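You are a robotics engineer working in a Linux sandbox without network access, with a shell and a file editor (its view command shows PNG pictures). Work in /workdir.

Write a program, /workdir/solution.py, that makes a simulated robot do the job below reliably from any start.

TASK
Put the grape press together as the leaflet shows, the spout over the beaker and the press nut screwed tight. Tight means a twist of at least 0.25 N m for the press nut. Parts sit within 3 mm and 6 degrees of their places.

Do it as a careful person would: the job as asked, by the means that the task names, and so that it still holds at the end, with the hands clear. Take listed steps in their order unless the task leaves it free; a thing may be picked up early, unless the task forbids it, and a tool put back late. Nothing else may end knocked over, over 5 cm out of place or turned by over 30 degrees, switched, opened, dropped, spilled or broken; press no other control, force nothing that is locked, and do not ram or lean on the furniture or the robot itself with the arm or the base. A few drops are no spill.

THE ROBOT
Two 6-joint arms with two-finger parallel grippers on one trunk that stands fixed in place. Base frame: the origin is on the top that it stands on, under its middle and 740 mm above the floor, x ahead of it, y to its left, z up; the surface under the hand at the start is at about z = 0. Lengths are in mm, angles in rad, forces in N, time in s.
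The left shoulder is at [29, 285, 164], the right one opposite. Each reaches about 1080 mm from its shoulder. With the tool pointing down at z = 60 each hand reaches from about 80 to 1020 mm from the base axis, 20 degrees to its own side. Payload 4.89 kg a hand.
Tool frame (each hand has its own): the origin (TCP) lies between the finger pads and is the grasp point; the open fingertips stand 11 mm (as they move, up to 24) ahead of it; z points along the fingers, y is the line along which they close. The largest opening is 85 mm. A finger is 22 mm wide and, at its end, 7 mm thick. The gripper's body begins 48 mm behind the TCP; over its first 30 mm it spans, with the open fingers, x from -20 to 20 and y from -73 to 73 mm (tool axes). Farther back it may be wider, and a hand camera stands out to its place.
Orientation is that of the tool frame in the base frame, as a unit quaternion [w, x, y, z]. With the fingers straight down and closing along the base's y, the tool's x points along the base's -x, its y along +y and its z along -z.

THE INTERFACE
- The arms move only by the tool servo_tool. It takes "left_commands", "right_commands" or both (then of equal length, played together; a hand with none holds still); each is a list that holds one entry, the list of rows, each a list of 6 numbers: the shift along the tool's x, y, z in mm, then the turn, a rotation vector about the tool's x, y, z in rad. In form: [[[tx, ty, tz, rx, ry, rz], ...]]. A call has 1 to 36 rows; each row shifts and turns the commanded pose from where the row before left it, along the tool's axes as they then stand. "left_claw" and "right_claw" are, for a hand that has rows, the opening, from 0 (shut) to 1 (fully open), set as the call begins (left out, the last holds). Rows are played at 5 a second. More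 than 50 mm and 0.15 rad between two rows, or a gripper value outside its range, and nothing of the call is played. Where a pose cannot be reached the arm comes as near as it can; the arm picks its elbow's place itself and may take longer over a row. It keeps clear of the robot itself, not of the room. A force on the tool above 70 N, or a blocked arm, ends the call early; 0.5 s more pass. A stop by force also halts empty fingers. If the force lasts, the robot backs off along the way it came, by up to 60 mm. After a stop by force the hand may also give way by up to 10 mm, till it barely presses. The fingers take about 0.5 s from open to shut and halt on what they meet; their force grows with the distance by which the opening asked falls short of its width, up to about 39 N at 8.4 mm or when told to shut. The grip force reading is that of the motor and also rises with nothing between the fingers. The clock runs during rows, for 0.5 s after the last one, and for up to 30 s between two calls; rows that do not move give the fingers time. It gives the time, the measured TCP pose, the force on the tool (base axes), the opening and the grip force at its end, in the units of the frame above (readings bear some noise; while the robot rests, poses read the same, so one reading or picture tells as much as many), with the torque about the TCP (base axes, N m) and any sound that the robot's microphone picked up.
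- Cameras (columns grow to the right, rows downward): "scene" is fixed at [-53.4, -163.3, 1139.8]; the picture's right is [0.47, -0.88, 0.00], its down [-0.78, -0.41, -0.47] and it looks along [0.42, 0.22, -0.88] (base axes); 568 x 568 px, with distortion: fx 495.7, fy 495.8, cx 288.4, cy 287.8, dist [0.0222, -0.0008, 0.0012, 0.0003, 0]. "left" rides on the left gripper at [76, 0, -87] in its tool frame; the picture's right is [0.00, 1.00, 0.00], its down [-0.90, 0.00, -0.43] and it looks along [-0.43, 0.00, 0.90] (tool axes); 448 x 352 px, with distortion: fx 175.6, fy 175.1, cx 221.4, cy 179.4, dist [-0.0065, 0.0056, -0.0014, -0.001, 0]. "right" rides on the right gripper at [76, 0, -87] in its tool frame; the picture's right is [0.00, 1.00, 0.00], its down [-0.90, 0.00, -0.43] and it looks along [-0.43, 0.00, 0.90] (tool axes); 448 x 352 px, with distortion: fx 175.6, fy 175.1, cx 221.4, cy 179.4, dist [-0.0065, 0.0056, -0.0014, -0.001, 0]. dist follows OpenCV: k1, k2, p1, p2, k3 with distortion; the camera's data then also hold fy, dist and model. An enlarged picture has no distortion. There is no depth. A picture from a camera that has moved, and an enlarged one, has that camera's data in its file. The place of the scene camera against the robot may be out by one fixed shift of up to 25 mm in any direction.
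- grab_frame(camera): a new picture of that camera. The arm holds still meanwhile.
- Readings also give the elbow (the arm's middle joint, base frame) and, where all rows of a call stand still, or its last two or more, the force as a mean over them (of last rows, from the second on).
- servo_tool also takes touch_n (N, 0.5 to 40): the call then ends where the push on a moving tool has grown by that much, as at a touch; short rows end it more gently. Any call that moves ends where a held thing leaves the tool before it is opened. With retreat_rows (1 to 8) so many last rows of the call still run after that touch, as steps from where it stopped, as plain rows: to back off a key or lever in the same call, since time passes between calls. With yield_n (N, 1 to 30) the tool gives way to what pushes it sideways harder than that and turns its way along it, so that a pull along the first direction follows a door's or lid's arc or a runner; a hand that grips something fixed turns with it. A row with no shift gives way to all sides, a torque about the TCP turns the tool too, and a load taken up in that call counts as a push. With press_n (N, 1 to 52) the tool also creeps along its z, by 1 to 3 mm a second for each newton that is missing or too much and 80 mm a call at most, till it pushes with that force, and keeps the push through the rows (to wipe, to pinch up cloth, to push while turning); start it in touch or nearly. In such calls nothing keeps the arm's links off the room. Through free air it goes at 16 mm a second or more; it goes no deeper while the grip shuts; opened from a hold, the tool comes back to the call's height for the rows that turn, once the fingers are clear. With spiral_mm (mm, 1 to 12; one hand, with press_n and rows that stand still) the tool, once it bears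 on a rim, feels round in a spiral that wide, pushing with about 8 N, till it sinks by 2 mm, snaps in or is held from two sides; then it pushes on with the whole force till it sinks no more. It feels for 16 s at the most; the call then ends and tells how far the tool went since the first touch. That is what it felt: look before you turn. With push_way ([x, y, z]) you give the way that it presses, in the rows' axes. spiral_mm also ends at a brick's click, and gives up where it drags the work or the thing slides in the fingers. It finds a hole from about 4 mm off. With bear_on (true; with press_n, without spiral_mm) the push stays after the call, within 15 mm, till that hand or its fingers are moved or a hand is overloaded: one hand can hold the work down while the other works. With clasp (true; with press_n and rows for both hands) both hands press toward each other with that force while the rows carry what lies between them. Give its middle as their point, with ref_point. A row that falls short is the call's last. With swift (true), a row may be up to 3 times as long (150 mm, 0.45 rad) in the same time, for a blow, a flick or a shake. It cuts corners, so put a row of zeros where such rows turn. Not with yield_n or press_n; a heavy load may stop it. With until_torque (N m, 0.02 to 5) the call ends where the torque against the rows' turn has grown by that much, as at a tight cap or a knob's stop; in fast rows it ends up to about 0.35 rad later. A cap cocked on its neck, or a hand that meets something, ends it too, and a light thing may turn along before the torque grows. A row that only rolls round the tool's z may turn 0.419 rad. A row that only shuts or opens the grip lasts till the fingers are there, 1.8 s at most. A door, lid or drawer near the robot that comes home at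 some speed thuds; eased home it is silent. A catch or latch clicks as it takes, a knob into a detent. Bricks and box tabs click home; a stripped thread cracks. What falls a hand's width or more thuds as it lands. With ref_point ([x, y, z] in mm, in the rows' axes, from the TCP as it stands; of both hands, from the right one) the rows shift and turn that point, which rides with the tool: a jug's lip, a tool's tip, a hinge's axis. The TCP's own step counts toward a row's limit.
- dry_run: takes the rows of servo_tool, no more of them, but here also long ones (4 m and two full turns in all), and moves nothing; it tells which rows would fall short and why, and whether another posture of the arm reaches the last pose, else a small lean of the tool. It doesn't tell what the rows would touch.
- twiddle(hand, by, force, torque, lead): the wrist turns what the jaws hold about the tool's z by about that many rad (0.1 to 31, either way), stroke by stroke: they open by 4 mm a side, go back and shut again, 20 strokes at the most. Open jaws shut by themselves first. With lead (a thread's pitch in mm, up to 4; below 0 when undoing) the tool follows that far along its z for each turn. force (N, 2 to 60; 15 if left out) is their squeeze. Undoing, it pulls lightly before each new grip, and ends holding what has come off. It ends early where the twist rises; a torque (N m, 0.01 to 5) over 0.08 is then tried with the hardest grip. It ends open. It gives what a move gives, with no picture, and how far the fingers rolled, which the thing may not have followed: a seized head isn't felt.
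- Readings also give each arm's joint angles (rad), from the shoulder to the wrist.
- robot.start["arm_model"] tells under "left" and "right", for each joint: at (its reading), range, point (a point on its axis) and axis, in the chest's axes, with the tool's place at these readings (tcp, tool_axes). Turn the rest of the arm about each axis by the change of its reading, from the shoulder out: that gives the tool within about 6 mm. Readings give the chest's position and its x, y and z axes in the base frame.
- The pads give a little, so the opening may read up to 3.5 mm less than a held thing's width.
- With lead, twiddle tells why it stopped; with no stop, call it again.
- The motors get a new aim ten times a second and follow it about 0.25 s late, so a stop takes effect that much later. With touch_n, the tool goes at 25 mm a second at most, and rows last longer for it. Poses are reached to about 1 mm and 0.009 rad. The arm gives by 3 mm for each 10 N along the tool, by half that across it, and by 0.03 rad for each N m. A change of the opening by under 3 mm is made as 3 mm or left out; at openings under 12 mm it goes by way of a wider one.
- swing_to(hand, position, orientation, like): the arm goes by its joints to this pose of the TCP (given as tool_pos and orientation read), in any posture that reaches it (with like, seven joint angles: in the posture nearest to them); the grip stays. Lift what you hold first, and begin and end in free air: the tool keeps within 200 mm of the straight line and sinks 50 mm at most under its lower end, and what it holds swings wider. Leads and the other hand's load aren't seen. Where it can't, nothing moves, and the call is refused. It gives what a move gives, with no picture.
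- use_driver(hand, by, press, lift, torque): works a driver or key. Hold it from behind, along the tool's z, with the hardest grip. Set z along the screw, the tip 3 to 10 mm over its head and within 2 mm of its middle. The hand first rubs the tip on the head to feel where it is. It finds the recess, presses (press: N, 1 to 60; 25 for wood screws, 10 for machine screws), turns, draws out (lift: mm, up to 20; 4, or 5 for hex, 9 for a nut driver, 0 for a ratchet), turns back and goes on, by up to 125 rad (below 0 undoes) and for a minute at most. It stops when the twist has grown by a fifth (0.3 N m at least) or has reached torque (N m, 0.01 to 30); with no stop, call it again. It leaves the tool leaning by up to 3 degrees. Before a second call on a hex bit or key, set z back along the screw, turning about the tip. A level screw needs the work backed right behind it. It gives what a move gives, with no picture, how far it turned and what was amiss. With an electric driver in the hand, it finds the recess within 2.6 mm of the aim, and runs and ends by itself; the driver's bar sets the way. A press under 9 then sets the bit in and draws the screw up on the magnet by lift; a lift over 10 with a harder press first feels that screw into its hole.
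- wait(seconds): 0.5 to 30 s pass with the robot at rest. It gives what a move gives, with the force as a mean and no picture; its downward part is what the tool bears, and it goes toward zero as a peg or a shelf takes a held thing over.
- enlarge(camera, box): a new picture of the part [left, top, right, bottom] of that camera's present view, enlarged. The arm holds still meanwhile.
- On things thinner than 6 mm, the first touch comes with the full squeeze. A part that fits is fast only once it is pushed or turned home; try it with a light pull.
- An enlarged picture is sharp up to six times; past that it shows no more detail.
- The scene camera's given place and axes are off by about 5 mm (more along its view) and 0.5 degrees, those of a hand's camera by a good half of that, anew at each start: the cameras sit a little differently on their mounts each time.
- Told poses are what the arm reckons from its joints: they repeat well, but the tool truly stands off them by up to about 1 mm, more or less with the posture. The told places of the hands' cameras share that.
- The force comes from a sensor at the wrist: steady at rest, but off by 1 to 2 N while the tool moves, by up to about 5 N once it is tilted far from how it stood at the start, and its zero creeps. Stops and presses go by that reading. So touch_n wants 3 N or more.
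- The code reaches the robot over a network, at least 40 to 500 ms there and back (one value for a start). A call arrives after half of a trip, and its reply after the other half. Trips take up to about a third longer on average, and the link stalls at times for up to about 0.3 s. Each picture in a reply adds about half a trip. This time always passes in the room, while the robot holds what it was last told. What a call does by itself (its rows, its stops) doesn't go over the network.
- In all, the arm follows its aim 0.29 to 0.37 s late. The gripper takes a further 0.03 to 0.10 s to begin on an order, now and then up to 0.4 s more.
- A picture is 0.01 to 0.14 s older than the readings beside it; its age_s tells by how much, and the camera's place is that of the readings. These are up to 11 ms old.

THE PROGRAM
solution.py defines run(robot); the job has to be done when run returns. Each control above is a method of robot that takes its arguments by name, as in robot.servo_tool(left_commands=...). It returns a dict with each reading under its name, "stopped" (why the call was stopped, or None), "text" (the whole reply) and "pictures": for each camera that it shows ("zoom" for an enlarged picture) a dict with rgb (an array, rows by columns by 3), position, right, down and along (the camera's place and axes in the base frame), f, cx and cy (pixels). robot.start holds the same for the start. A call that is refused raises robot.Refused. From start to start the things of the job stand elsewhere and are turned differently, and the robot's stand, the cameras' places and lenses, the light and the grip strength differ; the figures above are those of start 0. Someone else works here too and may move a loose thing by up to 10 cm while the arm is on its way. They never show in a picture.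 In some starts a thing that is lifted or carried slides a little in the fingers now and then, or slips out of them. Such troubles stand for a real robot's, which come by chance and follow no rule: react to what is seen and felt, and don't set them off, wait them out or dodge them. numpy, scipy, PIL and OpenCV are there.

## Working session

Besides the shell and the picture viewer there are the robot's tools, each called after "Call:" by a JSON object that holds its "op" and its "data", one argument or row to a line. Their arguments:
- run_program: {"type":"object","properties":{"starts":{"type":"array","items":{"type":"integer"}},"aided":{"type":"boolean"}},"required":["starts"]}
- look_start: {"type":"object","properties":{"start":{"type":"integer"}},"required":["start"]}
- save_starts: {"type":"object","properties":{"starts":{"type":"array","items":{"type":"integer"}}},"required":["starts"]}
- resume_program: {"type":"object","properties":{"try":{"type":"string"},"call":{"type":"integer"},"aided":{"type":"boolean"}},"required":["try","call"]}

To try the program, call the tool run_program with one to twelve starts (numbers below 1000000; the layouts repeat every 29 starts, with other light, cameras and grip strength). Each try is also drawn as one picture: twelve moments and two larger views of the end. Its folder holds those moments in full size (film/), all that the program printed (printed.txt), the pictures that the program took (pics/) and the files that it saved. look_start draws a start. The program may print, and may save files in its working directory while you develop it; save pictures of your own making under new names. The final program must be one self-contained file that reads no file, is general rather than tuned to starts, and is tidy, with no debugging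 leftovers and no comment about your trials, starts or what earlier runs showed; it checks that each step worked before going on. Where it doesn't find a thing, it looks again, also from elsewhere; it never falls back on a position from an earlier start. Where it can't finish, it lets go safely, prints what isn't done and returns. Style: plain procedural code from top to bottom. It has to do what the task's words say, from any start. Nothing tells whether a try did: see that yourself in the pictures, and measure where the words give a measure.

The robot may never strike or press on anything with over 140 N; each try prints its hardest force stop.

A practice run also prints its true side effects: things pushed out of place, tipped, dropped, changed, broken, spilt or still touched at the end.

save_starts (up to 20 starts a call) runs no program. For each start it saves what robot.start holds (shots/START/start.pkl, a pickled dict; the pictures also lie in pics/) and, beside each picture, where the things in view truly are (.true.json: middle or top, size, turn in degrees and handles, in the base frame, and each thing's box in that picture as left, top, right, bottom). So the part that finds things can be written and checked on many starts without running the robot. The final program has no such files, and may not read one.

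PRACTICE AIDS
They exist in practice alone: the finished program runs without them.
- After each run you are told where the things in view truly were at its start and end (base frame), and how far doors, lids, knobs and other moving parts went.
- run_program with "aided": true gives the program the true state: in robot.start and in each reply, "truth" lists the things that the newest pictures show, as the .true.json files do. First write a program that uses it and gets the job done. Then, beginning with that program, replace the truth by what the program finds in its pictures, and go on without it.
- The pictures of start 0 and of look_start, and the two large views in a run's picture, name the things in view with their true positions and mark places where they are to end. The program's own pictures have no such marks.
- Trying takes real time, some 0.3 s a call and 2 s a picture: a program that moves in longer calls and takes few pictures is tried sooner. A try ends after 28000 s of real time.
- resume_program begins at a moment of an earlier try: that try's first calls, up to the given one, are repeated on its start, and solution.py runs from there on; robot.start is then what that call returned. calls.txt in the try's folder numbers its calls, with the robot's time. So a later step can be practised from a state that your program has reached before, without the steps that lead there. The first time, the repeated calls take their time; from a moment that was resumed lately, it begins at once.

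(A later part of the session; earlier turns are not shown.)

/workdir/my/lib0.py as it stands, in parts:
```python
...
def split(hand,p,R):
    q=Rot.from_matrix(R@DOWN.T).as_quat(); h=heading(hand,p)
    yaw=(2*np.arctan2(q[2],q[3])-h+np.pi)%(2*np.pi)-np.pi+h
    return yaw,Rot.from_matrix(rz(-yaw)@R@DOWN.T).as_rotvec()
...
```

```bash
cd /workdir; mkdir -p src; cat > src/a_head.py <<'E'
"""Puts the grape press together as its leaflet shows.

Order: beaker, juice pan, strainer disc, ten staves, top hoop, pressing plate,
two spacer blocks, thrust washer, press nut.

The hand cameras are first calibrated on the press stand. Each part is then found
by its colour, measured by fitting its edges, gripped, measured again in the
fingers, lowered until it is felt to sit, and checked in a new picture.

Lengths are in mm and angles in rad. Poses are 4 x 4 matrices in the base frame.
"""
import cv2
import numpy as np
from scipy.spatial.transform import Rotation

# The hands.
DOWN = np.diag([-1.0, 1.0, -1.0, 1.0])
CAMERA_PLACE = np.array([76.0, 0.0, -87.0])
CAMERA_AXES = np.array([[0.0, 1.0, 0.0], [-0.9028, 0.0, -0.43], [-0.43, 0.0, 0.9028]]).T
FULL_OPENING = 85.0
WRIST_LENGTH, WRIST_STEP, WRIST_OFFSET = 242.0, 100.0, 127.0

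# The stand: its frame is on the table under the spindle, the beaker's recess at -x.
MAT_TOP, BOARD_TOP, PLATFORM_TOP, SPINDLE_TOP = 14.0, 19.0, 73.0, 225.0
RECESS_X, RECESS_FLOOR = -125.5, 15.0
SOCKET_RADIUS, SOCKET_FLOOR = 52.2, 77.5
STAVE_SIZE = np.array([26.0, 9.0, 100.0])
RACK_PLACES = [(x, y) for y in (-27.5, 27.5) for x in (-112.0, -56.0, 0.0, 56.0, 112.0)]

# Outlines (radius, height) of the round parts, each standing on its foot.
OUTLINES = {
    "beaker": [(0, 0), (25, 0), (25, 44), (25.7, 46), (23.2, 46), (23.2, 3), (0, 3)],
    "pan": [(6.5, 0), (78.1, 0), (78.1, 25), (74.8, 25), (74.8, 4.5), (13, 4.5), (13, 9), (6.5, 9)],
    "strainer": [(6.7, 0), (42, 0), (42, 3), (12, 3), (12, 17), (6.7, 17)],
    "hoop": [(60, 0), (64, 0), (64, 18), (47.2, 18), (47.2, 15), (58, 15)],
    "plate": [(6.7, 0), (42, 0), (42, 14), (22, 14), (16, 14), (16, 55), (6.7, 55)],
    "block": [(6.7, 0), (25, 1), (25, 20.5), (23.5, 22), (6.7, 22)],
    "washer": [(6.7, 0), (20, 0), (20, 5), (6.7, 5)],
    "nut": [(6.3, 0), (16, 0), (16, 3.5), (14, 3.5), (14, 24), (6.3, 24)],
    "stand": [(0, 67), (60, 67), (60, 73), (6, 73), (6, 221), (4, 225), (0, 225)],
}

# Colours as log(red / green), log(blue / green) and log(green), each with its spread,
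# taken from the mean of the mat's and the table's.
COLOURS = {
    "mat": ((-0.19, 0.16, -0.07), (0.08, 0.08, 0.6)),
    "table": ((0.19, -0.16, 0.07), (0.06, 0.07, 0.6)),
    "red": ((1.0, -0.07, -0.8), (0.35, 0.15, 0.7)),
    "brass": ((0.33, -0.82, 0.15), (0.13, 0.2, 0.7)),
    "iron": ((0.06, 0.04, -0.65), (0.08, 0.08, 0.3)),
    "steel": ((0.08, 0.0, 0.4), (0.07, 0.07, 0.6)),
    "enamel": ((0.06, -0.01, 0.0), (0.07, 0.07, 0.6)),
    "blue": ((-0.1, 0.5, -0.4), (0.13, 0.25, 0.6)),
    "oak": ((0.36, -0.39, 0.0), (0.08, 0.09, 0.5)),
    "birch": ((0.26, -0.35, 0.35), (0.06, 0.08, 0.3)),
    "walnut": ((0.39, -0.19, -0.7), (0.1, 0.08, 0.35)),
    "hole": ((0.1, 0.0, -2.0), (0.4, 0.4, 0.7)),
}

# How each thing looks from above: the height that it is sought at, and rings
# (colour, inner radius, outer radius, height) that have that colour or, with "not", lack it.
LOOKS = {
    "stand": (73, [("iron", 15, 52, 73), ("oak", 72, 90, 19)]),
    "beaker": (58, [("enamel", 0, 19, 58), ("blue", 21, 28, 58), ("not enamel", 45, 60, 30)]),
    "pan": (30, [("red", 15, 72, 30), ("not red", 88, 100, 30)]),
    "strainer": (25, [("steel", 16, 38, 17), ("not steel", 48, 58, 17), ("not steel", 0, 5, 31)]),
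    "hoop": (30, [("iron", 50, 62, 30), ("not iron", 0, 38, 20), ("not iron", 74, 84, 20)]),
    "plate": (30, [("birch", 26, 39, 28), ("not birch", 0, 15, 40), ("not birch", 50, 60, 20)]),
    "block": (32, [("walnut", 9, 21, 32), ("hole", 0, 6, 32), ("not walnut", 36, 46, 25)]),
    "washer": (25, [("brass", 9, 17, 25), ("not brass", 25, 32, 25)]),
    "nut": (36, [("red", 8, 14, 36), ("not red", 24, 40, 30), ("not red", 0, 4, 36)]),
}

STATE = {}


# ---------------------------------------------------------------- poses

def shift(x=0.0, y=0.0, z=0.0):
    pose = np.eye(4)
    pose[:3, 3] = x, y, z
    return pose


def turn(x=0.0, y=0.0, z=0.0):
    pose = np.eye(4)
    pose[:3, :3] = cv2.Rodrigues(np.array([x, y, z], float))[0]
    return pose


def turn_of(pose):
    return Rotation.from_matrix(pose[:3, :3]).as_rotvec()


def place_of(pose):
    return pose[:3, 3].copy()


def moved(pose, points):
    return np.asarray(points, float) @ pose[:3, :3].T + pose[:3, 3]


def inverse(pose):
    return np.linalg.inv(pose)


def length(vector):
    return float(np.linalg.norm(vector))


def wrapped(angle):
    return (angle + np.pi) % (2 * np.pi) - np.pi


def heading_of(pose):
    return float(np.arctan2(pose[1, 0], pose[0, 0]))


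def tilt_of(pose):
    return float(np.arccos(np.clip(pose[2, 2], -1, 1)))


def circle(radius, height, count):
    angles = (np.arange(count) + 0.5) * 2 * np.pi / count
    points = np.stack([radius * np.cos(angles), radius * np.sin(angles), np.full(count, float(height))], 1)
    return points, np.stack([-np.sin(angles), np.cos(angles), np.zeros(count)], 1)


def segment(start, end, spacing=4.0):
    start, end = np.array(start, float), np.array(end, float)
    count = max(3, int(length(end - start) / spacing))
    points = start + np.outer((np.arange(count) + 0.5) / count, end - start)
    return points, np.tile((end - start) / length(end - start), (count, 1))


E
cat > src/c_vision.py <<'E'
# ---------------------------------------------------------------- pictures

def camera_pose(hand, tool):
    mount = STATE["mount"][hand]
    pose = tool @ shift(*(CAMERA_PLACE + mount[:3])) @ turn(*mount[3:])
    pose[:3, :3] = pose[:3, :3] @ CAMERA_AXES
    return pose


def project(view, points):
    seen = moved(inverse(camera_pose(view["hand"], view["tool"])), points)
    return view["centre"] + view["f"] * seen[..., :2] / np.maximum(seen[..., 2:], 1.0)


def sample(image, pixels):
    flat = pixels.reshape(-1, pixels.shape[-2], 2).astype(np.float32)
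    values = cv2.remap(image, flat, None, cv2.INTER_LINEAR, borderMode=cv2.BORDER_CONSTANT)
    return values.reshape(*pixels.shape[:-1], -1)


def make_view(hand, picture, tool, opening):
    """A picture with what is needed to match edges in it."""
    raw = picture["rgb"].astype(np.float32)
    smooth = cv2.GaussianBlur(raw, (0, 0), 1.0)
    across = cv2.Sobel(smooth, cv2.CV_32F, 1, 0) / 8
    down = cv2.Sobel(smooth, cv2.CV_32F, 0, 1) / 8
    xx, yy, xy = (across * across).sum(2), (down * down).sum(2), (across * down).sum(2)
    grain = max(0.5, float(np.sqrt(np.percentile(xx + yy, 35))))
    floor = (1.5 * grain + 0.012 * smooth.mean(2)) ** 2 * 2
    ways = np.dstack([xx - yy, 2 * xy]) / (xx + yy + floor)[..., None]
    return {"hand": hand, "tool": tool, "opening": opening, "image": smooth, "ways": ways, "grain": grain,
            "f": picture["f"], "centre": np.array([picture["cx"], picture["cy"]])}


# ---------------------------------------------------------------- shapes

def box_edges(size, chamfer=0.0):
    """The edges of a box that stands on z = 0, as pairs of corners."""
    x, y, z = size[0] / 2, size[1] / 2, size[2]
    corners = [(x, y), (-x, y), (-x, -y), (x, -y)]
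    edges = []
    for (xa, ya), (xb, yb) in zip(corners, corners[1:] + corners[:1]):
        edges += [((xa, ya, h), (xb, yb, h)) for h in (chamfer, z - chamfer)]
        edges.append(((xa, ya, chamfer), (xa, ya, z - chamfer)))
    return edges


def make_shape(name):
    """Edge points with their directions, and the solids that can hide them."""
    edges, boxes, walls, section = [], [], [], None
    if name in OUTLINES:
        outline = OUTLINES[name]
        edges = [circle(r, z, int(np.clip(1.6 * r, 24, 90))) for r, z in outline if r > 0]
        section = np.zeros((4 * 240, 4 * 90), np.uint8)
        cv2.fillPoly(section, [np.round(4 * np.array(outline)).astype(np.int32)], 1)
        section = cv2.erode(section, np.ones((3, 3), np.uint8))
        walls = [(ra, za, zb) for (ra, za), (rb, zb) in zip(outline, outline[1:]) if ra == rb and 8 < zb - za < 100]
    if name == "pan":
        edges = [(p[p[:, 0] < 73], t[p[:, 0] < 73]) for p, t in edges]
        edges += [segment((80, y, 23.5), (105, y, 23.5), 1.5) for y in (-12, -9, 9, 12)]
    if name == "nut":
        edges += [segment((17 * s, y, 15.6), (44 * s, y, 15.6), 2.0) for s in (-1, 1) for y in (-5, 5)]
    if name == "stand":
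        corners = [(95, 95), (-175.5, 95), (-175.5, -95), (95, -95)]
        edges += [segment((*a, BOARD_TOP), (*b, BOARD_TOP), 6.0) for a, b in zip(corners, corners[1:] + corners[:1])]
        points, ways = circle(27.1, BOARD_TOP, 40)
        edges.append((points + [RECESS_X, 0, 0], ways))
    if name == "stave":
        edges = [segment(a, b, 1.0 if a[2] == b[2] else 4.0) for a, b in box_edges(STAVE_SIZE, 1.5)]
        boxes = [(np.array([0, 0, 50.0]), STAVE_SIZE / 2 - [0.2, 0.2, 0.8])]
    if name == "rack":
        for x, y in RACK_PLACES:
            for a, b in box_edges(STAVE_SIZE, 1.5):
                if max(a[2], b[2]) > 50:
                    a = (a[0], a[1], max(a[2], 22))
                    edges.append(segment(np.add(a, [x, y, 0]), np.add(b, [x, y, 0]), 4.0 if a[2] > 50 else 14.0))
            boxes.append((np.array([x, y, 50.0]), STAVE_SIZE / 2 - [0.2, 0.2, 0.8]))
    return {"points": np.vstack([e[0] for e in edges]), "ways": np.vstack([e[1] for e in edges]),
            "boxes": boxes, "walls": walls, "section": section}


SHAPES = {name: make_shape(name) for name in [*OUTLINES, "stave", "rack"]}


def inside(name, points):
    shape = SHAPES[name]
    found = np.zeros(points.shape[:-1], bool)
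    if shape["section"] is not None:
        rows, columns = shape["section"].shape
        column = np.minimum(np.round(4 * np.hypot(points[..., 0], points[..., 1])), columns - 1).astype(int)
        row = np.clip(np.round(4 * points[..., 2]), -1, rows - 1).astype(int)
        found |= shape["section"][row, column] > 0
    for middle, half in shape["boxes"]:
        found |= (np.abs(points - middle) < half).all(-1)
    return found


def fingertip(opening):
    """How far the fingertips stand ahead of the TCP."""
    return float(np.interp(opening, [0, 26, 38, 51, 68, 85], [24, 24, 23, 21, 17, 11]))


def inside_gripper(points, opening):
    x, y, z = np.abs(points[..., 0]), np.abs(points[..., 1]) - opening / 2, points[..., 2] - fingertip(opening)
    pads = (x < 12) & (y > -0.3) & (y < 14) & (z < 1) & (z > -45)
    links = (x < 20) & (y > np.minimum(0, z + 42)) & (y < 60) & (z < -33)
    return pads | links


def seen_edges(name, pose, view, others=()):
    """Those edge points of a thing that the camera can see, in the thing's frame."""
    shape = SHAPES[name]
    eye = moved(inverse(pose), place_of(camera_pose(view["hand"], view["tool"])))
    edges = [(shape["points"], shape["ways"])]
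    for radius, low, high in shape["walls"]:
        if length(eye[:2]) > 1.3 * radius:
            for side in (-1, 1):
                angle = np.arctan2(eye[1], eye[0]) + side * np.arccos(radius / length(eye[:2]))
                x, y = radius * np.cos(angle), radius * np.sin(angle)
                edges.append(segment((x, y, low), (x, y, high), 2.5))
    points, ways = np.vstack([e[0] for e in edges]), np.vstack([e[1] for e in edges])
    pixels = project(view, moved(pose, points))
    rows, columns = view["image"].shape[:2]
    keep = (pixels > 3).all(1) & (pixels[:, 0] < columns - 4) & (pixels[:, 1] < rows - 4)
    points, ways = points[keep], ways[keep]
    sight = eye - points
    far = np.linalg.norm(sight, axis=1, keepdims=True)
    steps = np.minimum(np.r_[0.7:20:1.0, 20:170:2.5], far)
    rays = points[:, None] + steps[..., None] * (sight / far)[:, None]
    hidden = inside(name, rays).any(1)
    for other, where in others:
        hidden |= inside(other, moved(inverse(where) @ pose, rays[:, 2:])).any(1)
    near_hand = eye - np.minimum(np.r_[40:150:3.0], far)[..., None] * (sight / far)[:, None]
    hidden |= inside_gripper(moved(inverse(view["tool"]) @ pose, near_hand), view["opening"]).any(1)
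    return points[~hidden], ways[~hidden]


def edge_pixels(view, pose, points, ways):
    """Where edge points fall in the picture, and the edges' normals there."""
    pixels = project(view, moved(pose, points))
    along = project(view, moved(pose, points + 0.2 * ways)) - pixels
    along /= np.maximum(np.linalg.norm(along, axis=1, keepdims=True), 1e-9)
    return pixels, np.stack([along[:, 1], -along[:, 0]], 1)


# ---------------------------------------------------------------- fitting

def nearest_edges(view, pixels, normals, reach):
    """The offset of the likeliest picture edge along each normal, and whether there is one."""
    steps = np.arange(-reach - 1.0, reach + 1.01, 0.5)
    along = np.stack([-normals[:, 1], normals[:, 0]], 1)
    lines = pixels[:, None] + steps[:, None] * normals[:, None]
    rows, columns = view["image"].shape[:2]
    profile = sum(sample(view["image"], np.clip(lines + side * along[:, None], 0, [columns - 1, rows - 1]))
                  for side in (-2.0, 0.0, 2.0)) / 3
    slope = np.linalg.norm(profile[:, 2:] - profile[:, :-2], axis=2)
    steps = steps[2:-2]
    before, here, after = slope[:, :-2], slope[:, 1:-1], slope[:, 2:]
    peaks = (here >= before) & (here >= after) & (here > 1.8 * view["grain"])
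    best = np.argmax(peaks * np.sqrt(here) * np.exp(-(steps / reach) ** 2), 1)
    pick = np.arange(len(best)), best
    bend = np.minimum(before[pick] - 2 * here[pick] + after[pick], -1e-6)
    return steps[best] + np.clip(0.25 * (before[pick] - after[pick]) / bend, -0.5, 0.5), peaks[pick]


def support(name, pose, view, others=()):
    """How well the thing's edges lie on edges of the picture: about 0 (not at all) to 1."""
    points, ways = seen_edges(name, pose, view, others)
    if len(points) < 15:
        return 0.0
    pixels, normals = edge_pixels(view, pose, points, ways)
    offsets, found = nearest_edges(view, pixels, normals, 3)
    doubled = np.stack([normals[:, 0] ** 2 - normals[:, 1] ** 2, 2 * normals[:, 0] * normals[:, 1]], 1)
    agree = (sample(view["ways"], pixels[None])[0] * doubled).sum(1)
    return float(np.mean(found * np.exp(-(offsets / 2.0) ** 2) * np.clip(2 * agree, 0, 1)))


def refine(name, pose, views, loose, reaches=(8, 5, 3, 3), others=(), calibrate=False):
    """Draws a pose onto the pictures' edges. loose tells how far each of its six freedoms may go.

    With calibrate, the camera's place on its mount is solved for as well.
    """
    first, hand = pose, views[0]["hand"]
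    stiffness = 1 / np.r_[loose, [6, 6, 6, 0.01, 0.01, 0.01] if calibrate else [1e-6] * 6] ** 2
    for reach in reaches:
        matches = []
        for view in views:
            points, ways = seen_edges(name, pose, view, others)
            if len(points) >= 10:
                pixels, normals = edge_pixels(view, pose, points, ways)
                offsets, found = nearest_edges(view, pixels, normals, reach)
                matches.append((view, points[found], normals[found], (pixels + offsets[:, None] * normals)[found]))
        for _ in range(4 if matches else 0):
            slopes, misses = [], []
            for view, points, normals, targets in matches:
                camera, world = camera_pose(hand, view["tool"]), moved(pose, points)
                seen = moved(inverse(camera), world)
                pull = np.c_[normals, -(normals * seen[:, :2]).sum(1) / seen[:, 2]] @ camera[:3, :3].T
                pull *= view["f"] / seen[:, 2:]
                axes = view["tool"][:3, :3]
                slopes.append(np.c_[pull, np.cross(world - place_of(pose), pull),
                                    -pull @ axes, -np.cross(world - place_of(camera), pull) @ axes])
                misses.append(((project(view, world) - targets) * normals).sum(1))
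            slopes, misses = np.vstack(slopes), np.concatenate(misses)
            weights = 0.3 / (1 + (misses / (0.3 * reach)) ** 2)
            drift = np.r_[place_of(pose) - place_of(first), turn_of(pose @ inverse(first)),
                          STATE["mount"][hand] * calibrate]
            step = -np.linalg.solve(slopes.T @ (slopes * weights[:, None]) + np.diag(stiffness),
                                    slopes.T @ (weights * misses) + stiffness * drift)
            pose = shift(*(place_of(pose) + step[:3])) @ turn(*step[3:6]) @ shift(*-place_of(pose)) @ pose
            if calibrate:
                STATE["mount"][hand] = STATE["mount"][hand] + step[6:]
    return pose


def slide_to_fit(name, guesses, view, reach, others=()):
    """Slides each guessed pose across the picture by up to reach; gives (score, pose), the best first."""
    eye = camera_pose(view["hand"], view["tool"])
    ways_map = cv2.GaussianBlur(view["ways"], (0, 0), 2.0)
    results = []
    for pose in guesses:
        points, ways = seen_edges(name, pose, view, others)
        if len(points) < 15:
            continue
        points, ways = points[::1 + len(points) // 200], ways[::1 + len(points) // 200]
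        pixels, normals = edge_pixels(view, pose, points, ways)
        middle = moved(pose, points.mean(0))
        scale = view["f"] / max(moved(inverse(eye), middle)[2], 1.0)
        span = np.arange(-round(reach * scale / 3), round(reach * scale / 3) + 1) * 3.0
        slides = np.stack(np.meshgrid(span, span), -1).reshape(-1, 2)
        doubled = np.stack([normals[:, 0] ** 2 - normals[:, 1] ** 2, 2 * normals[:, 0] * normals[:, 1]], 1)
        scores = (sample(ways_map, pixels + slides[:, None]) * doubled).sum(2).mean(1)
        best = int(np.argmax(scores))
        step, sight = eye[:3, :2] @ slides[best] / scale, middle - place_of(eye)
        if abs(sight[2]) > 0.5 * length(sight):
            step -= sight * step[2] / sight[2]
        results.append((float(scores[best]), shift(*step) @ pose))
    return sorted(results, key=lambda result: -result[0])


def best_fit(name, guesses, views, reach, loose, others=(), keep=5):
    """The pose that fits all views best, from many guesses, with its worst support in any view."""
    fits = []
    for _, pose in slide_to_fit(name, guesses, views[0], reach, others)[:keep]:
        pose = refine(name, pose, views[:1], loose, (10, 6, 4), others)
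        pose = refine(name, pose, views, loose, (8, 5, 3, 3) if len(views) > 1 else (3, 3), others)
        supports = [support(name, pose, view, others) for view in views]
        fits.append((np.mean(supports), min(supports), pose))
    if not fits:
        return guesses[0], 0.0
    _, worst, pose = max(fits, key=lambda fit: fit[0])
    return pose, worst


# ---------------------------------------------------------------- finding by colour

def colour_features(view):
    """The picture in the terms of COLOURS; the camera's colour cast is kept from its first picture."""
    logs = np.log(view["image"] + 4)
    features = np.dstack([logs[..., 0] - logs[..., 1], logs[..., 2] - logs[..., 1], logs[..., 1]])
    if view["hand"] not in STATE["cast"]:
        blueness = features[..., 1] - features[..., 0]
        mat = features[blueness > np.percentile(blueness, 98) - 0.15]
        STATE["cast"][view["hand"]] = np.median(mat[:, :2], 0) - COLOURS["mat"][0][:2]
    features[..., :2] -= STATE["cast"][view["hand"]]
    ground = np.zeros(features.shape[:2], bool)
    for colour in ("mat", "table", "oak"):
        ground |= np.abs(features[..., :2] - COLOURS[colour][0][:2]).max(2) < 0.08
    features[..., 2] -= np.median(features[..., 2][ground] if ground.mean() > 0.05 else features[..., 2])
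    return features


def likeness(features, colour):
    middle, spread = COLOURS[colour]
    return np.exp(-0.5 * (((features - middle) / spread) ** 2).sum(-1)).astype(np.float32)


def plan_grid(view, cell=2.0):
    """The x and y of a square grid on the table under the camera."""
    x, y, z = place_of(camera_pose(view["hand"], view["tool"]))
    span = np.arange(-0.85 * z, 0.85 * z, cell)
    return np.stack(np.meshgrid(x + span, y + span, indexing="ij"), -1)


def plan_of(view, image, grid, height):
    """An image of the view laid out on the grid at this height, with the gripper blanked."""
    pixels = project(view, np.dstack([grid, np.full(grid.shape[:2], float(height))]))
    ahead = pixels[..., 1] < view["centre"][1] + 0.14 * view["f"]
    return sample(image, pixels)[..., 0] * ahead


def spots(name, view, count=4):
    """The likeliest places of a thing in a picture from above, as (score, point), the best first."""
    height, rings = LOOKS[name]
    features, grid = colour_features(view), plan_grid(view)
    score = plan_of(view, np.ones(features.shape[:2], np.float32), grid, height)
    for colour, inner, outer, level in rings:
        radii = 2.0 * np.hypot(*np.mgrid[-outer // 2:outer // 2 + 1, -outer // 2:outer // 2 + 1])
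        ring = ((radii >= inner) & (radii <= outer)).astype(np.float32)
        plan = plan_of(view, likeness(features, colour.split()[-1]), grid, level)
        share = np.clip(cv2.filter2D(plan, -1, ring / ring.sum()), 0, 1)
        score *= (1 - share) ** 2 if colour.startswith("not") else share
    found = []
    for _ in range(count):
        best = np.unravel_index(np.argmax(score), score.shape)
        found.append((float(score[best]), np.r_[grid[best], height]))
        score[np.linalg.norm(grid - grid[best], axis=2) < 40] = 0
    return found


E
cat > my/off.py <<'E'
import sys,pickle,json,time
exec(open('/workdir/src/a_head.py').read()+open('/workdir/src/c_vision.py').read())
np.set_printoptions(precision=2,suppress=True,linewidth=200)
def reset(M=None):
    STATE.update(mount={h:np.zeros(6) for h in('left','right')},cast={})
    if M:
        for h in M: STATE['mount'][h]=np.r_[M[h][:3],M[h][3:]/1000]
def V(c):
    T=np.eye(4);T[:3,:3]=c['R'];T[:3,3]=c['p']
    v=make_view(c['hand'],c,T,c.get('width',85)); v['rgb']=c['rgb']; return v
def overlay(view,name,pose,others=(),scale=1,im=None):
    if im is None: im=cv2.resize(view['rgb'],None,fx=scale,fy=scale,interpolation=cv2.INTER_CUBIC)
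    P,W=seen_edges(name,pose,view,others)
    if len(P):
      for u,v in (project(view,moved(pose,P))+.5)*scale-.5: cv2.circle(im,(int(round(u*16)),int(round(v*16))),11,(0,255,0),-1,cv2.LINE_AA,4)
    return im
def sheet(ims,cols=4,out='/workdir/my/v.png',scale=1):
    ims=list(ims)
    while len(ims)%cols: ims.append(0*ims[0])
    im=np.vstack([np.hstack(ims[i:i+cols]) for i in range(0,len(ims),cols)])[...,::-1]
    cv2.imwrite(out,cv2.resize(im,None,fx=scale,fy=scale,interpolation=cv2.INTER_AREA))
def truth(s):
    th={}
    for ss in (s%29,s%29+29):
      for c in ['scene','left','right']:
        try:
            for t in json.load(open(f'/workdir/shots/{ss}/pics/000_{c}.true.json'))['things']: th.setdefault(t['name'],[]).append(t)
        except FileNotFoundError: pass
    return th
E
cat > my/t11.py <<'E'
exec(open('my/off.py').read())
for s in range(1,13):
    A=[V(c) for c in pickle.load(open(f'runs/009_start{s}/log.pkl','rb'))]; reset()
    colour_features(A[1])
    o=f'{s} '
    for n,i in (('stand',0),('beaker',1),('pan',1),('hoop',1),('washer',1),('nut',1),('strainer',2),('plate',2),('block',2)):
        f=spots(n,A[i]); o+=f"{n} {f[0][1][0]:.0f},{f[0][1][1]:.0f} "+'/'.join('%.0f'%(100*a[0]) for a in f[:3 if n=='block' else 2])+' | '
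    print(o)
E
python3 my/t11.py
```

```text
1 stand 396,75 61/34 | beaker 494,223 10/5 | pan 432,421 58/38 | hoop 204,467 72/15 | washer 242,305 96/11 | nut 260,229 32/19 | strainer 360,-134 62/21 | plate 382,-310 81/16 | block 232,-184 41/36/3 | 
2 stand 398,87 60/34 | beaker 500,271 15/5 | pan 448,437 58/42 | hoop 250,485 91/15 | washer 250,333 81/12 | nut 338,231 29/24 | strainer 354,-138 70/19 | plate 306,-354 72/16 | block 210,-270 56/48/3 | 
3 stand 397,72 59/34 | beaker 445,216 27/4 | pan 447,406 53/37 | hoop 255,494 78/15 | washer 251,296 96/12 | nut 273,220 27/22 | strainer 343,-129 66/21 | plate 361,-267 82/17 | block 241,-345 40/19/3 | 
4 stand 400,94 60/34 | beaker 478,268 23/4 | pan 440,450 61/40 | hoop 226,472 86/15 | washer 248,342 83/12 | nut 360,258 41/22 | strainer 335,-132 67/18 | plate 377,-242 79/17 | block 247,-358 48/10/3 | 
5 stand 348,-6 66/33 | beaker 478,147 7/5 | pan 422,353 50/36 | hoop 228,365 85/14 | washer 240,225 76/13 | nut 304,171 29/27 | strainer 354,-225 73/31 | plate 290,-465 55/16 | block 210,-275 36/3/3 | 
6 stand 436,140 51/34 | beaker 497,280 14/4 | pan 435,474 60/38 | hoop 219,522 83/15 | washer 245,376 84/11 | nut 371,296 56/22 | strainer 342,-75 65/17 | plate 344,-303 84/18 | block 370,-191 27/16/2 | 
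7 stand 398,74 59/34 | beaker 481,243 23/4 | pan 449,409 57/38 | hoop 231,495 82/16 | washer 245,299 95/11 | nut 303,217 37/22 | strainer 342,-134 66/19 | plate 344,-298 78/16 | block 242,-348 43/18/4 | 
8 stand 390,82 63/35 | beaker 467,258 31/4 | pan 425,440 61/38 | hoop 239,480 90/17 | washer 237,324 85/11 | nut 361,232 34/21 | strainer 348,-134 66/18 | plate 384,-310 78/17 | block 214,-164 48/46/4 | 
9 stand 373,33 66/35 | beaker 456,192 9/4 | pan 398,396 55/36 | hoop 222,428 82/21 | washer 200,290 96/12 | nut 294,202 32/21 | strainer 298,-181 75/20 | plate 310,-411 76/17 | block 198,-223 52/28/3 | 
10 stand 384,82 60/34 | beaker 530,86 14/4 | pan 424,458 56/39 | hoop 214,450 78/15 | washer 246,324 89/11 | nut 334,260 41/23 | strainer 359,-136 63/25 | plate 301,-354 82/18 | block 221,-154 34/6/3 | 
11 stand 328,141 64/31 | beaker 438,308 20/4 | pan 396,546 65/38 | hoop 186,578 74/16 | washer 192,374 36/10 | nut 314,300 67/19 | strainer 298,-77 65/18 | plate 276,-311 78/17 | block 134,-297 20/4/2 | 
12 stand 387,69 62/33 | beaker 498,232 10/5 | pan 434,446 62/40 | hoop 216,468 80/15 | washer 248,322 89/11 | nut 306,244 27/22 | strainer 330,-126 69/18 | plate 314,-368 63/17 | block 212,-350 52/42/3 | 
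```

```bash
cd /workdir && ls -la . src my && cat src/a_head.py
```

```text
.:
total 44
drwxr-xr-x  8 agent agent 4096 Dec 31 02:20 .
drwxr-xr-x 22 root  root  4096 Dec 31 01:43 ..
drwxr-xr-x  2 agent agent 4096 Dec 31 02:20 my
drwxr-xr-x  2 agent agent 4096 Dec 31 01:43 pics
drwxr-xr-x 20 agent agent 4096 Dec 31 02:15 runs
drwxr-xr-x 42 agent agent 4096 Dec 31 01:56 shots
-rw-r--r--  1 agent agent 4420 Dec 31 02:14 solution.py
drwxr-xr-x  2 agent agent 4096 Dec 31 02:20 src
drwxr-xr-x  3 agent agent 4096 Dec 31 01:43 start0

my:
total 23936
drwxr-xr-x 2 agent agent    4096 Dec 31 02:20 .
drwxr-xr-x 8 agent agent    4096 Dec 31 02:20 ..
-rw-r--r-- 1 agent agent     293 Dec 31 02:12 M8.pkl
-rw-r--r-- 1 agent agent  884835 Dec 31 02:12 a1.png
-rw-r--r-- 1 agent agent  772514 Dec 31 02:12 a2.png
-rw-r--r-- 1 agent agent  591291 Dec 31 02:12 a3.png
-rw-r--r-- 1 agent agent  780289 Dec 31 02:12 a4.png
-rw-r--r-- 1 agent agent  574889 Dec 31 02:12 a5.png
-rw-r--r-- 1 agent agent    4766 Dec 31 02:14 ef.py
-rw-r--r-- 1 agent agent    3886 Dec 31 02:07 lib0.py
-rw-r--r-- 1 agent agent    1432 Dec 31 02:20 off.py
-rw-r--r-- 1 agent agent     610 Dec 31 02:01 sheet.py
-rw-r--r-- 1 agent agent 2877300 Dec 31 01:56 sheet0.png
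-rw-r--r-- 1 agent agent 2700873 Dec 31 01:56 sheet12.png
-rw-r--r-- 1 agent agent 2710292 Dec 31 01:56 sheet18.png
-rw-r--r-- 1 agent agent 2708341 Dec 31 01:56 sheet6.png
-rw-r--r-- 1 agent agent     888 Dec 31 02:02 t1.py
-rw-r--r-- 1 agent agent    2329 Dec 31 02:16 t10.py
-rw-r--r-- 1 agent agent     456 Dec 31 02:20 t11.py
-rw-r--r-- 1 agent agent     623 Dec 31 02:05 t2.py
-rw-r--r-- 1 agent agent     737 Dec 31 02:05 t3.py
-rw-r--r-- 1 agent agent     455 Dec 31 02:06 t4.py
-rw-r--r-- 1 agent agent    1170 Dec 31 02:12 t5.py
-rw-r--r-- 1 agent agent    1997 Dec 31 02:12 t6.py
-rw-r--r-- 1 agent agent     902 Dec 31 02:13 t7.py
-rw-r--r-- 1 agent agent    1272 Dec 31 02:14 t8.py
-rw-r--r-- 1 agent agent     274 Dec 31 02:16 t9.py
-rw-r--r-- 1 agent agent     736 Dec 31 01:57 tab.py
-rw-r--r-- 1 agent agent 3563762 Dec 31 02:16 v.png
-rw-r--r-- 1 agent agent 3200323 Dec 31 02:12 v1.png
-rw-r--r-- 1 agent agent 3034520 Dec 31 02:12 v2.png

src:
total 32
drwxr-xr-x 2 agent agent  4096 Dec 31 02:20 .
drwxr-xr-x 8 agent agent  4096 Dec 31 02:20 ..
-rw-r--r-- 1 agent agent  5228 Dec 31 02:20 a_head.py
-rw-r--r-- 1 agent agent 15940 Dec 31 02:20 c_vision.py
"""Puts the grape press together as its leaflet shows.

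Order: beaker, juice pan, strainer disc, ten staves, top hoop, pressing plate,
two spacer blocks, thrust washer, press nut.

The hand cameras are first calibrated on the press stand. Each part is then found
by its colour, measured by fitting its edges, gripped, measured again in the
fingers, lowered until it is felt to sit, and checked in a new picture.

Lengths are in mm and angles in rad. Poses are 4 x 4 matrices in the base frame.
"""
import cv2
import numpy as np
from scipy.spatial.transform import Rotation

# The hands.
DOWN = np.diag([-1.0, 1.0, -1.0, 1.0])
CAMERA_PLACE = np.array([76.0, 0.0, -87.0])
CAMERA_AXES = np.array([[0.0, 1.0, 0.0], [-0.9028, 0.0, -0.43], [-0.43, 0.0, 0.9028]]).T
FULL_OPENING = 85.0
WRIST_LENGTH, WRIST_STEP, WRIST_OFFSET = 242.0, 100.0, 127.0

# The stand: its frame is on the table under the spindle, the beaker's recess at -x.
MAT_TOP, BOARD_TOP, PLATFORM_TOP, SPINDLE_TOP = 14.0, 19.0, 73.0, 225.0
RECESS_X, RECESS_FLOOR = -125.5, 15.0
SOCKET_RADIUS, SOCKET_FLOOR = 52.2, 77.5
STAVE_SIZE = np.array([26.0, 9.0, 100.0])
RACK_PLACES = [(x, y) for y in (-27.5, 27.5) for x in (-112.0, -56.0, 0.0, 56.0, 112.0)]

# Outlines (radius, height) of the round parts, each standing on its foot.
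OUTLINES = {
    "beaker": [(0, 0), (25, 0), (25, 44), (25.7, 46), (23.2, 46), (23.2, 3), (0, 3)],
    "pan": [(6.5, 0), (78.1, 0), (78.1, 25), (74.8, 25), (74.8, 4.5), (13, 4.5), (13, 9), (6.5, 9)],
    "strainer": [(6.7, 0), (42, 0), (42, 3), (12, 3), (12, 17), (6.7, 17)],
    "hoop": [(60, 0), (64, 0), (64, 18), (47.2, 18), (47.2, 15), (58, 15)],
    "plate": [(6.7, 0), (42, 0), (42, 14), (22, 14), (16, 14), (16, 55), (6.7, 55)],
    "block": [(6.7, 0), (25, 1), (25, 20.5), (23.5, 22), (6.7, 22)],
    "washer": [(6.7, 0), (20, 0), (20, 5), (6.7, 5)],
    "nut": [(6.3, 0), (16, 0), (16, 3.5), (14, 3.5), (14, 24), (6.3, 24)],
    "stand": [(0, 67), (60, 67), (60, 73), (6, 73), (6, 221), (4, 225), (0, 225)],
}

# Colours as log(red / green), log(blue / green) and log(green), each with its spread,
# taken from the mean of the mat's and the table's.
COLOURS = {
    "mat": ((-0.19, 0.16, -0.07), (0.08, 0.08, 0.6)),
    "table": ((0.19, -0.16, 0.07), (0.06, 0.07, 0.6)),
    "red": ((1.0, -0.07, -0.8), (0.35, 0.15, 0.7)),
    "brass": ((0.33, -0.82, 0.15), (0.13, 0.2, 0.7)),
    "iron": ((0.06, 0.04, -0.65), (0.08, 0.08, 0.3)),
    "steel": ((0.08, 0.0, 0.4), (0.07, 0.07, 0.6)),
    "enamel": ((0.06, -0.01, 0.0), (0.07, 0.07, 0.6)),
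    "blue": ((-0.1, 0.5, -0.4), (0.13, 0.25, 0.6)),
    "oak": ((0.36, -0.39, 0.0), (0.08, 0.09, 0.5)),
    "birch": ((0.26, -0.35, 0.35), (0.06, 0.08, 0.3)),
    "walnut": ((0.39, -0.19, -0.7), (0.1, 0.08, 0.35)),
    "hole": ((0.1, 0.0, -2.0), (0.4, 0.4, 0.7)),
}

# How each thing looks from above: the height that it is sought at, and rings
# (colour, inner radius, outer radius, height) that have that colour or, with "not", lack it.
LOOKS = {
    "stand": (73, [("iron", 15, 52, 73), ("oak", 72, 90, 19)]),
    "beaker": (58, [("enamel", 0, 19, 58), ("blue", 21, 28, 58), ("not enamel", 45, 60, 30)]),
    "pan": (30, [("red", 15, 72, 30), ("not red", 88, 100, 30)]),
    "strainer": (25, [("steel", 16, 38, 17), ("not steel", 48, 58, 17), ("not steel", 0, 5, 31)]),
    "hoop": (30, [("iron", 50, 62, 30), ("not iron", 0, 38, 20), ("not iron", 74, 84, 20)]),
    "plate": (30, [("birch", 26, 39, 28), ("not birch", 0, 15, 40), ("not birch", 50, 60, 20)]),
    "block": (32, [("walnut", 9, 21, 32), ("hole", 0, 6, 32), ("not walnut", 36, 46, 25)]),
    "washer": (25, [("brass", 9, 17, 25), ("not brass", 25, 32, 25)]),
    "nut": (36, [("red", 8, 14, 36), ("not red", 24, 40, 30), ("not red", 0, 4, 36)]),
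}

STATE = {}


# ---------------------------------------------------------------- poses

def shift(x=0.0, y=0.0, z=0.0):
    pose = np.eye(4)
    pose[:3, 3] = x, y, z
    return pose


def turn(x=0.0, y=0.0, z=0.0):
    pose = np.eye(4)
    pose[:3, :3] = cv2.Rodrigues(np.array([x, y, z], float))[0]
    return pose


def turn_of(pose):
    return Rotation.from_matrix(pose[:3, :3]).as_rotvec()


def place_of(pose):
    return pose[:3, 3].copy()


def moved(pose, points):
    return np.asarray(points, float) @ pose[:3, :3].T + pose[:3, 3]


def inverse(pose):
    return np.linalg.inv(pose)


def length(vector):
    return float(np.linalg.norm(vector))


def wrapped(angle):
    return (angle + np.pi) % (2 * np.pi) - np.pi


def heading_of(pose):
    return float(np.arctan2(pose[1, 0], pose[0, 0]))


def tilt_of(pose):
    return float(np.arccos(np.clip(pose[2, 2], -1, 1)))


def circle(radius, height, count):
    angles = (np.arange(count) + 0.5) * 2 * np.pi / count
    points = np.stack([radius * np.cos(angles), radius * np.sin(angles), np.full(count, float(height))], 1)
    return points, np.stack([-np.sin(angles), np.cos(angles), np.zeros(count)], 1)


def segment(start, end, spacing=4.0):
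    start, end = np.array(start, float), np.array(end, float)
    count = max(3, int(length(end - start) / spacing))
    points = start + np.outer((np.arange(count) + 0.5) / count, end - start)
    return points, np.tile((end - start) / length(end - start), (count, 1))
```

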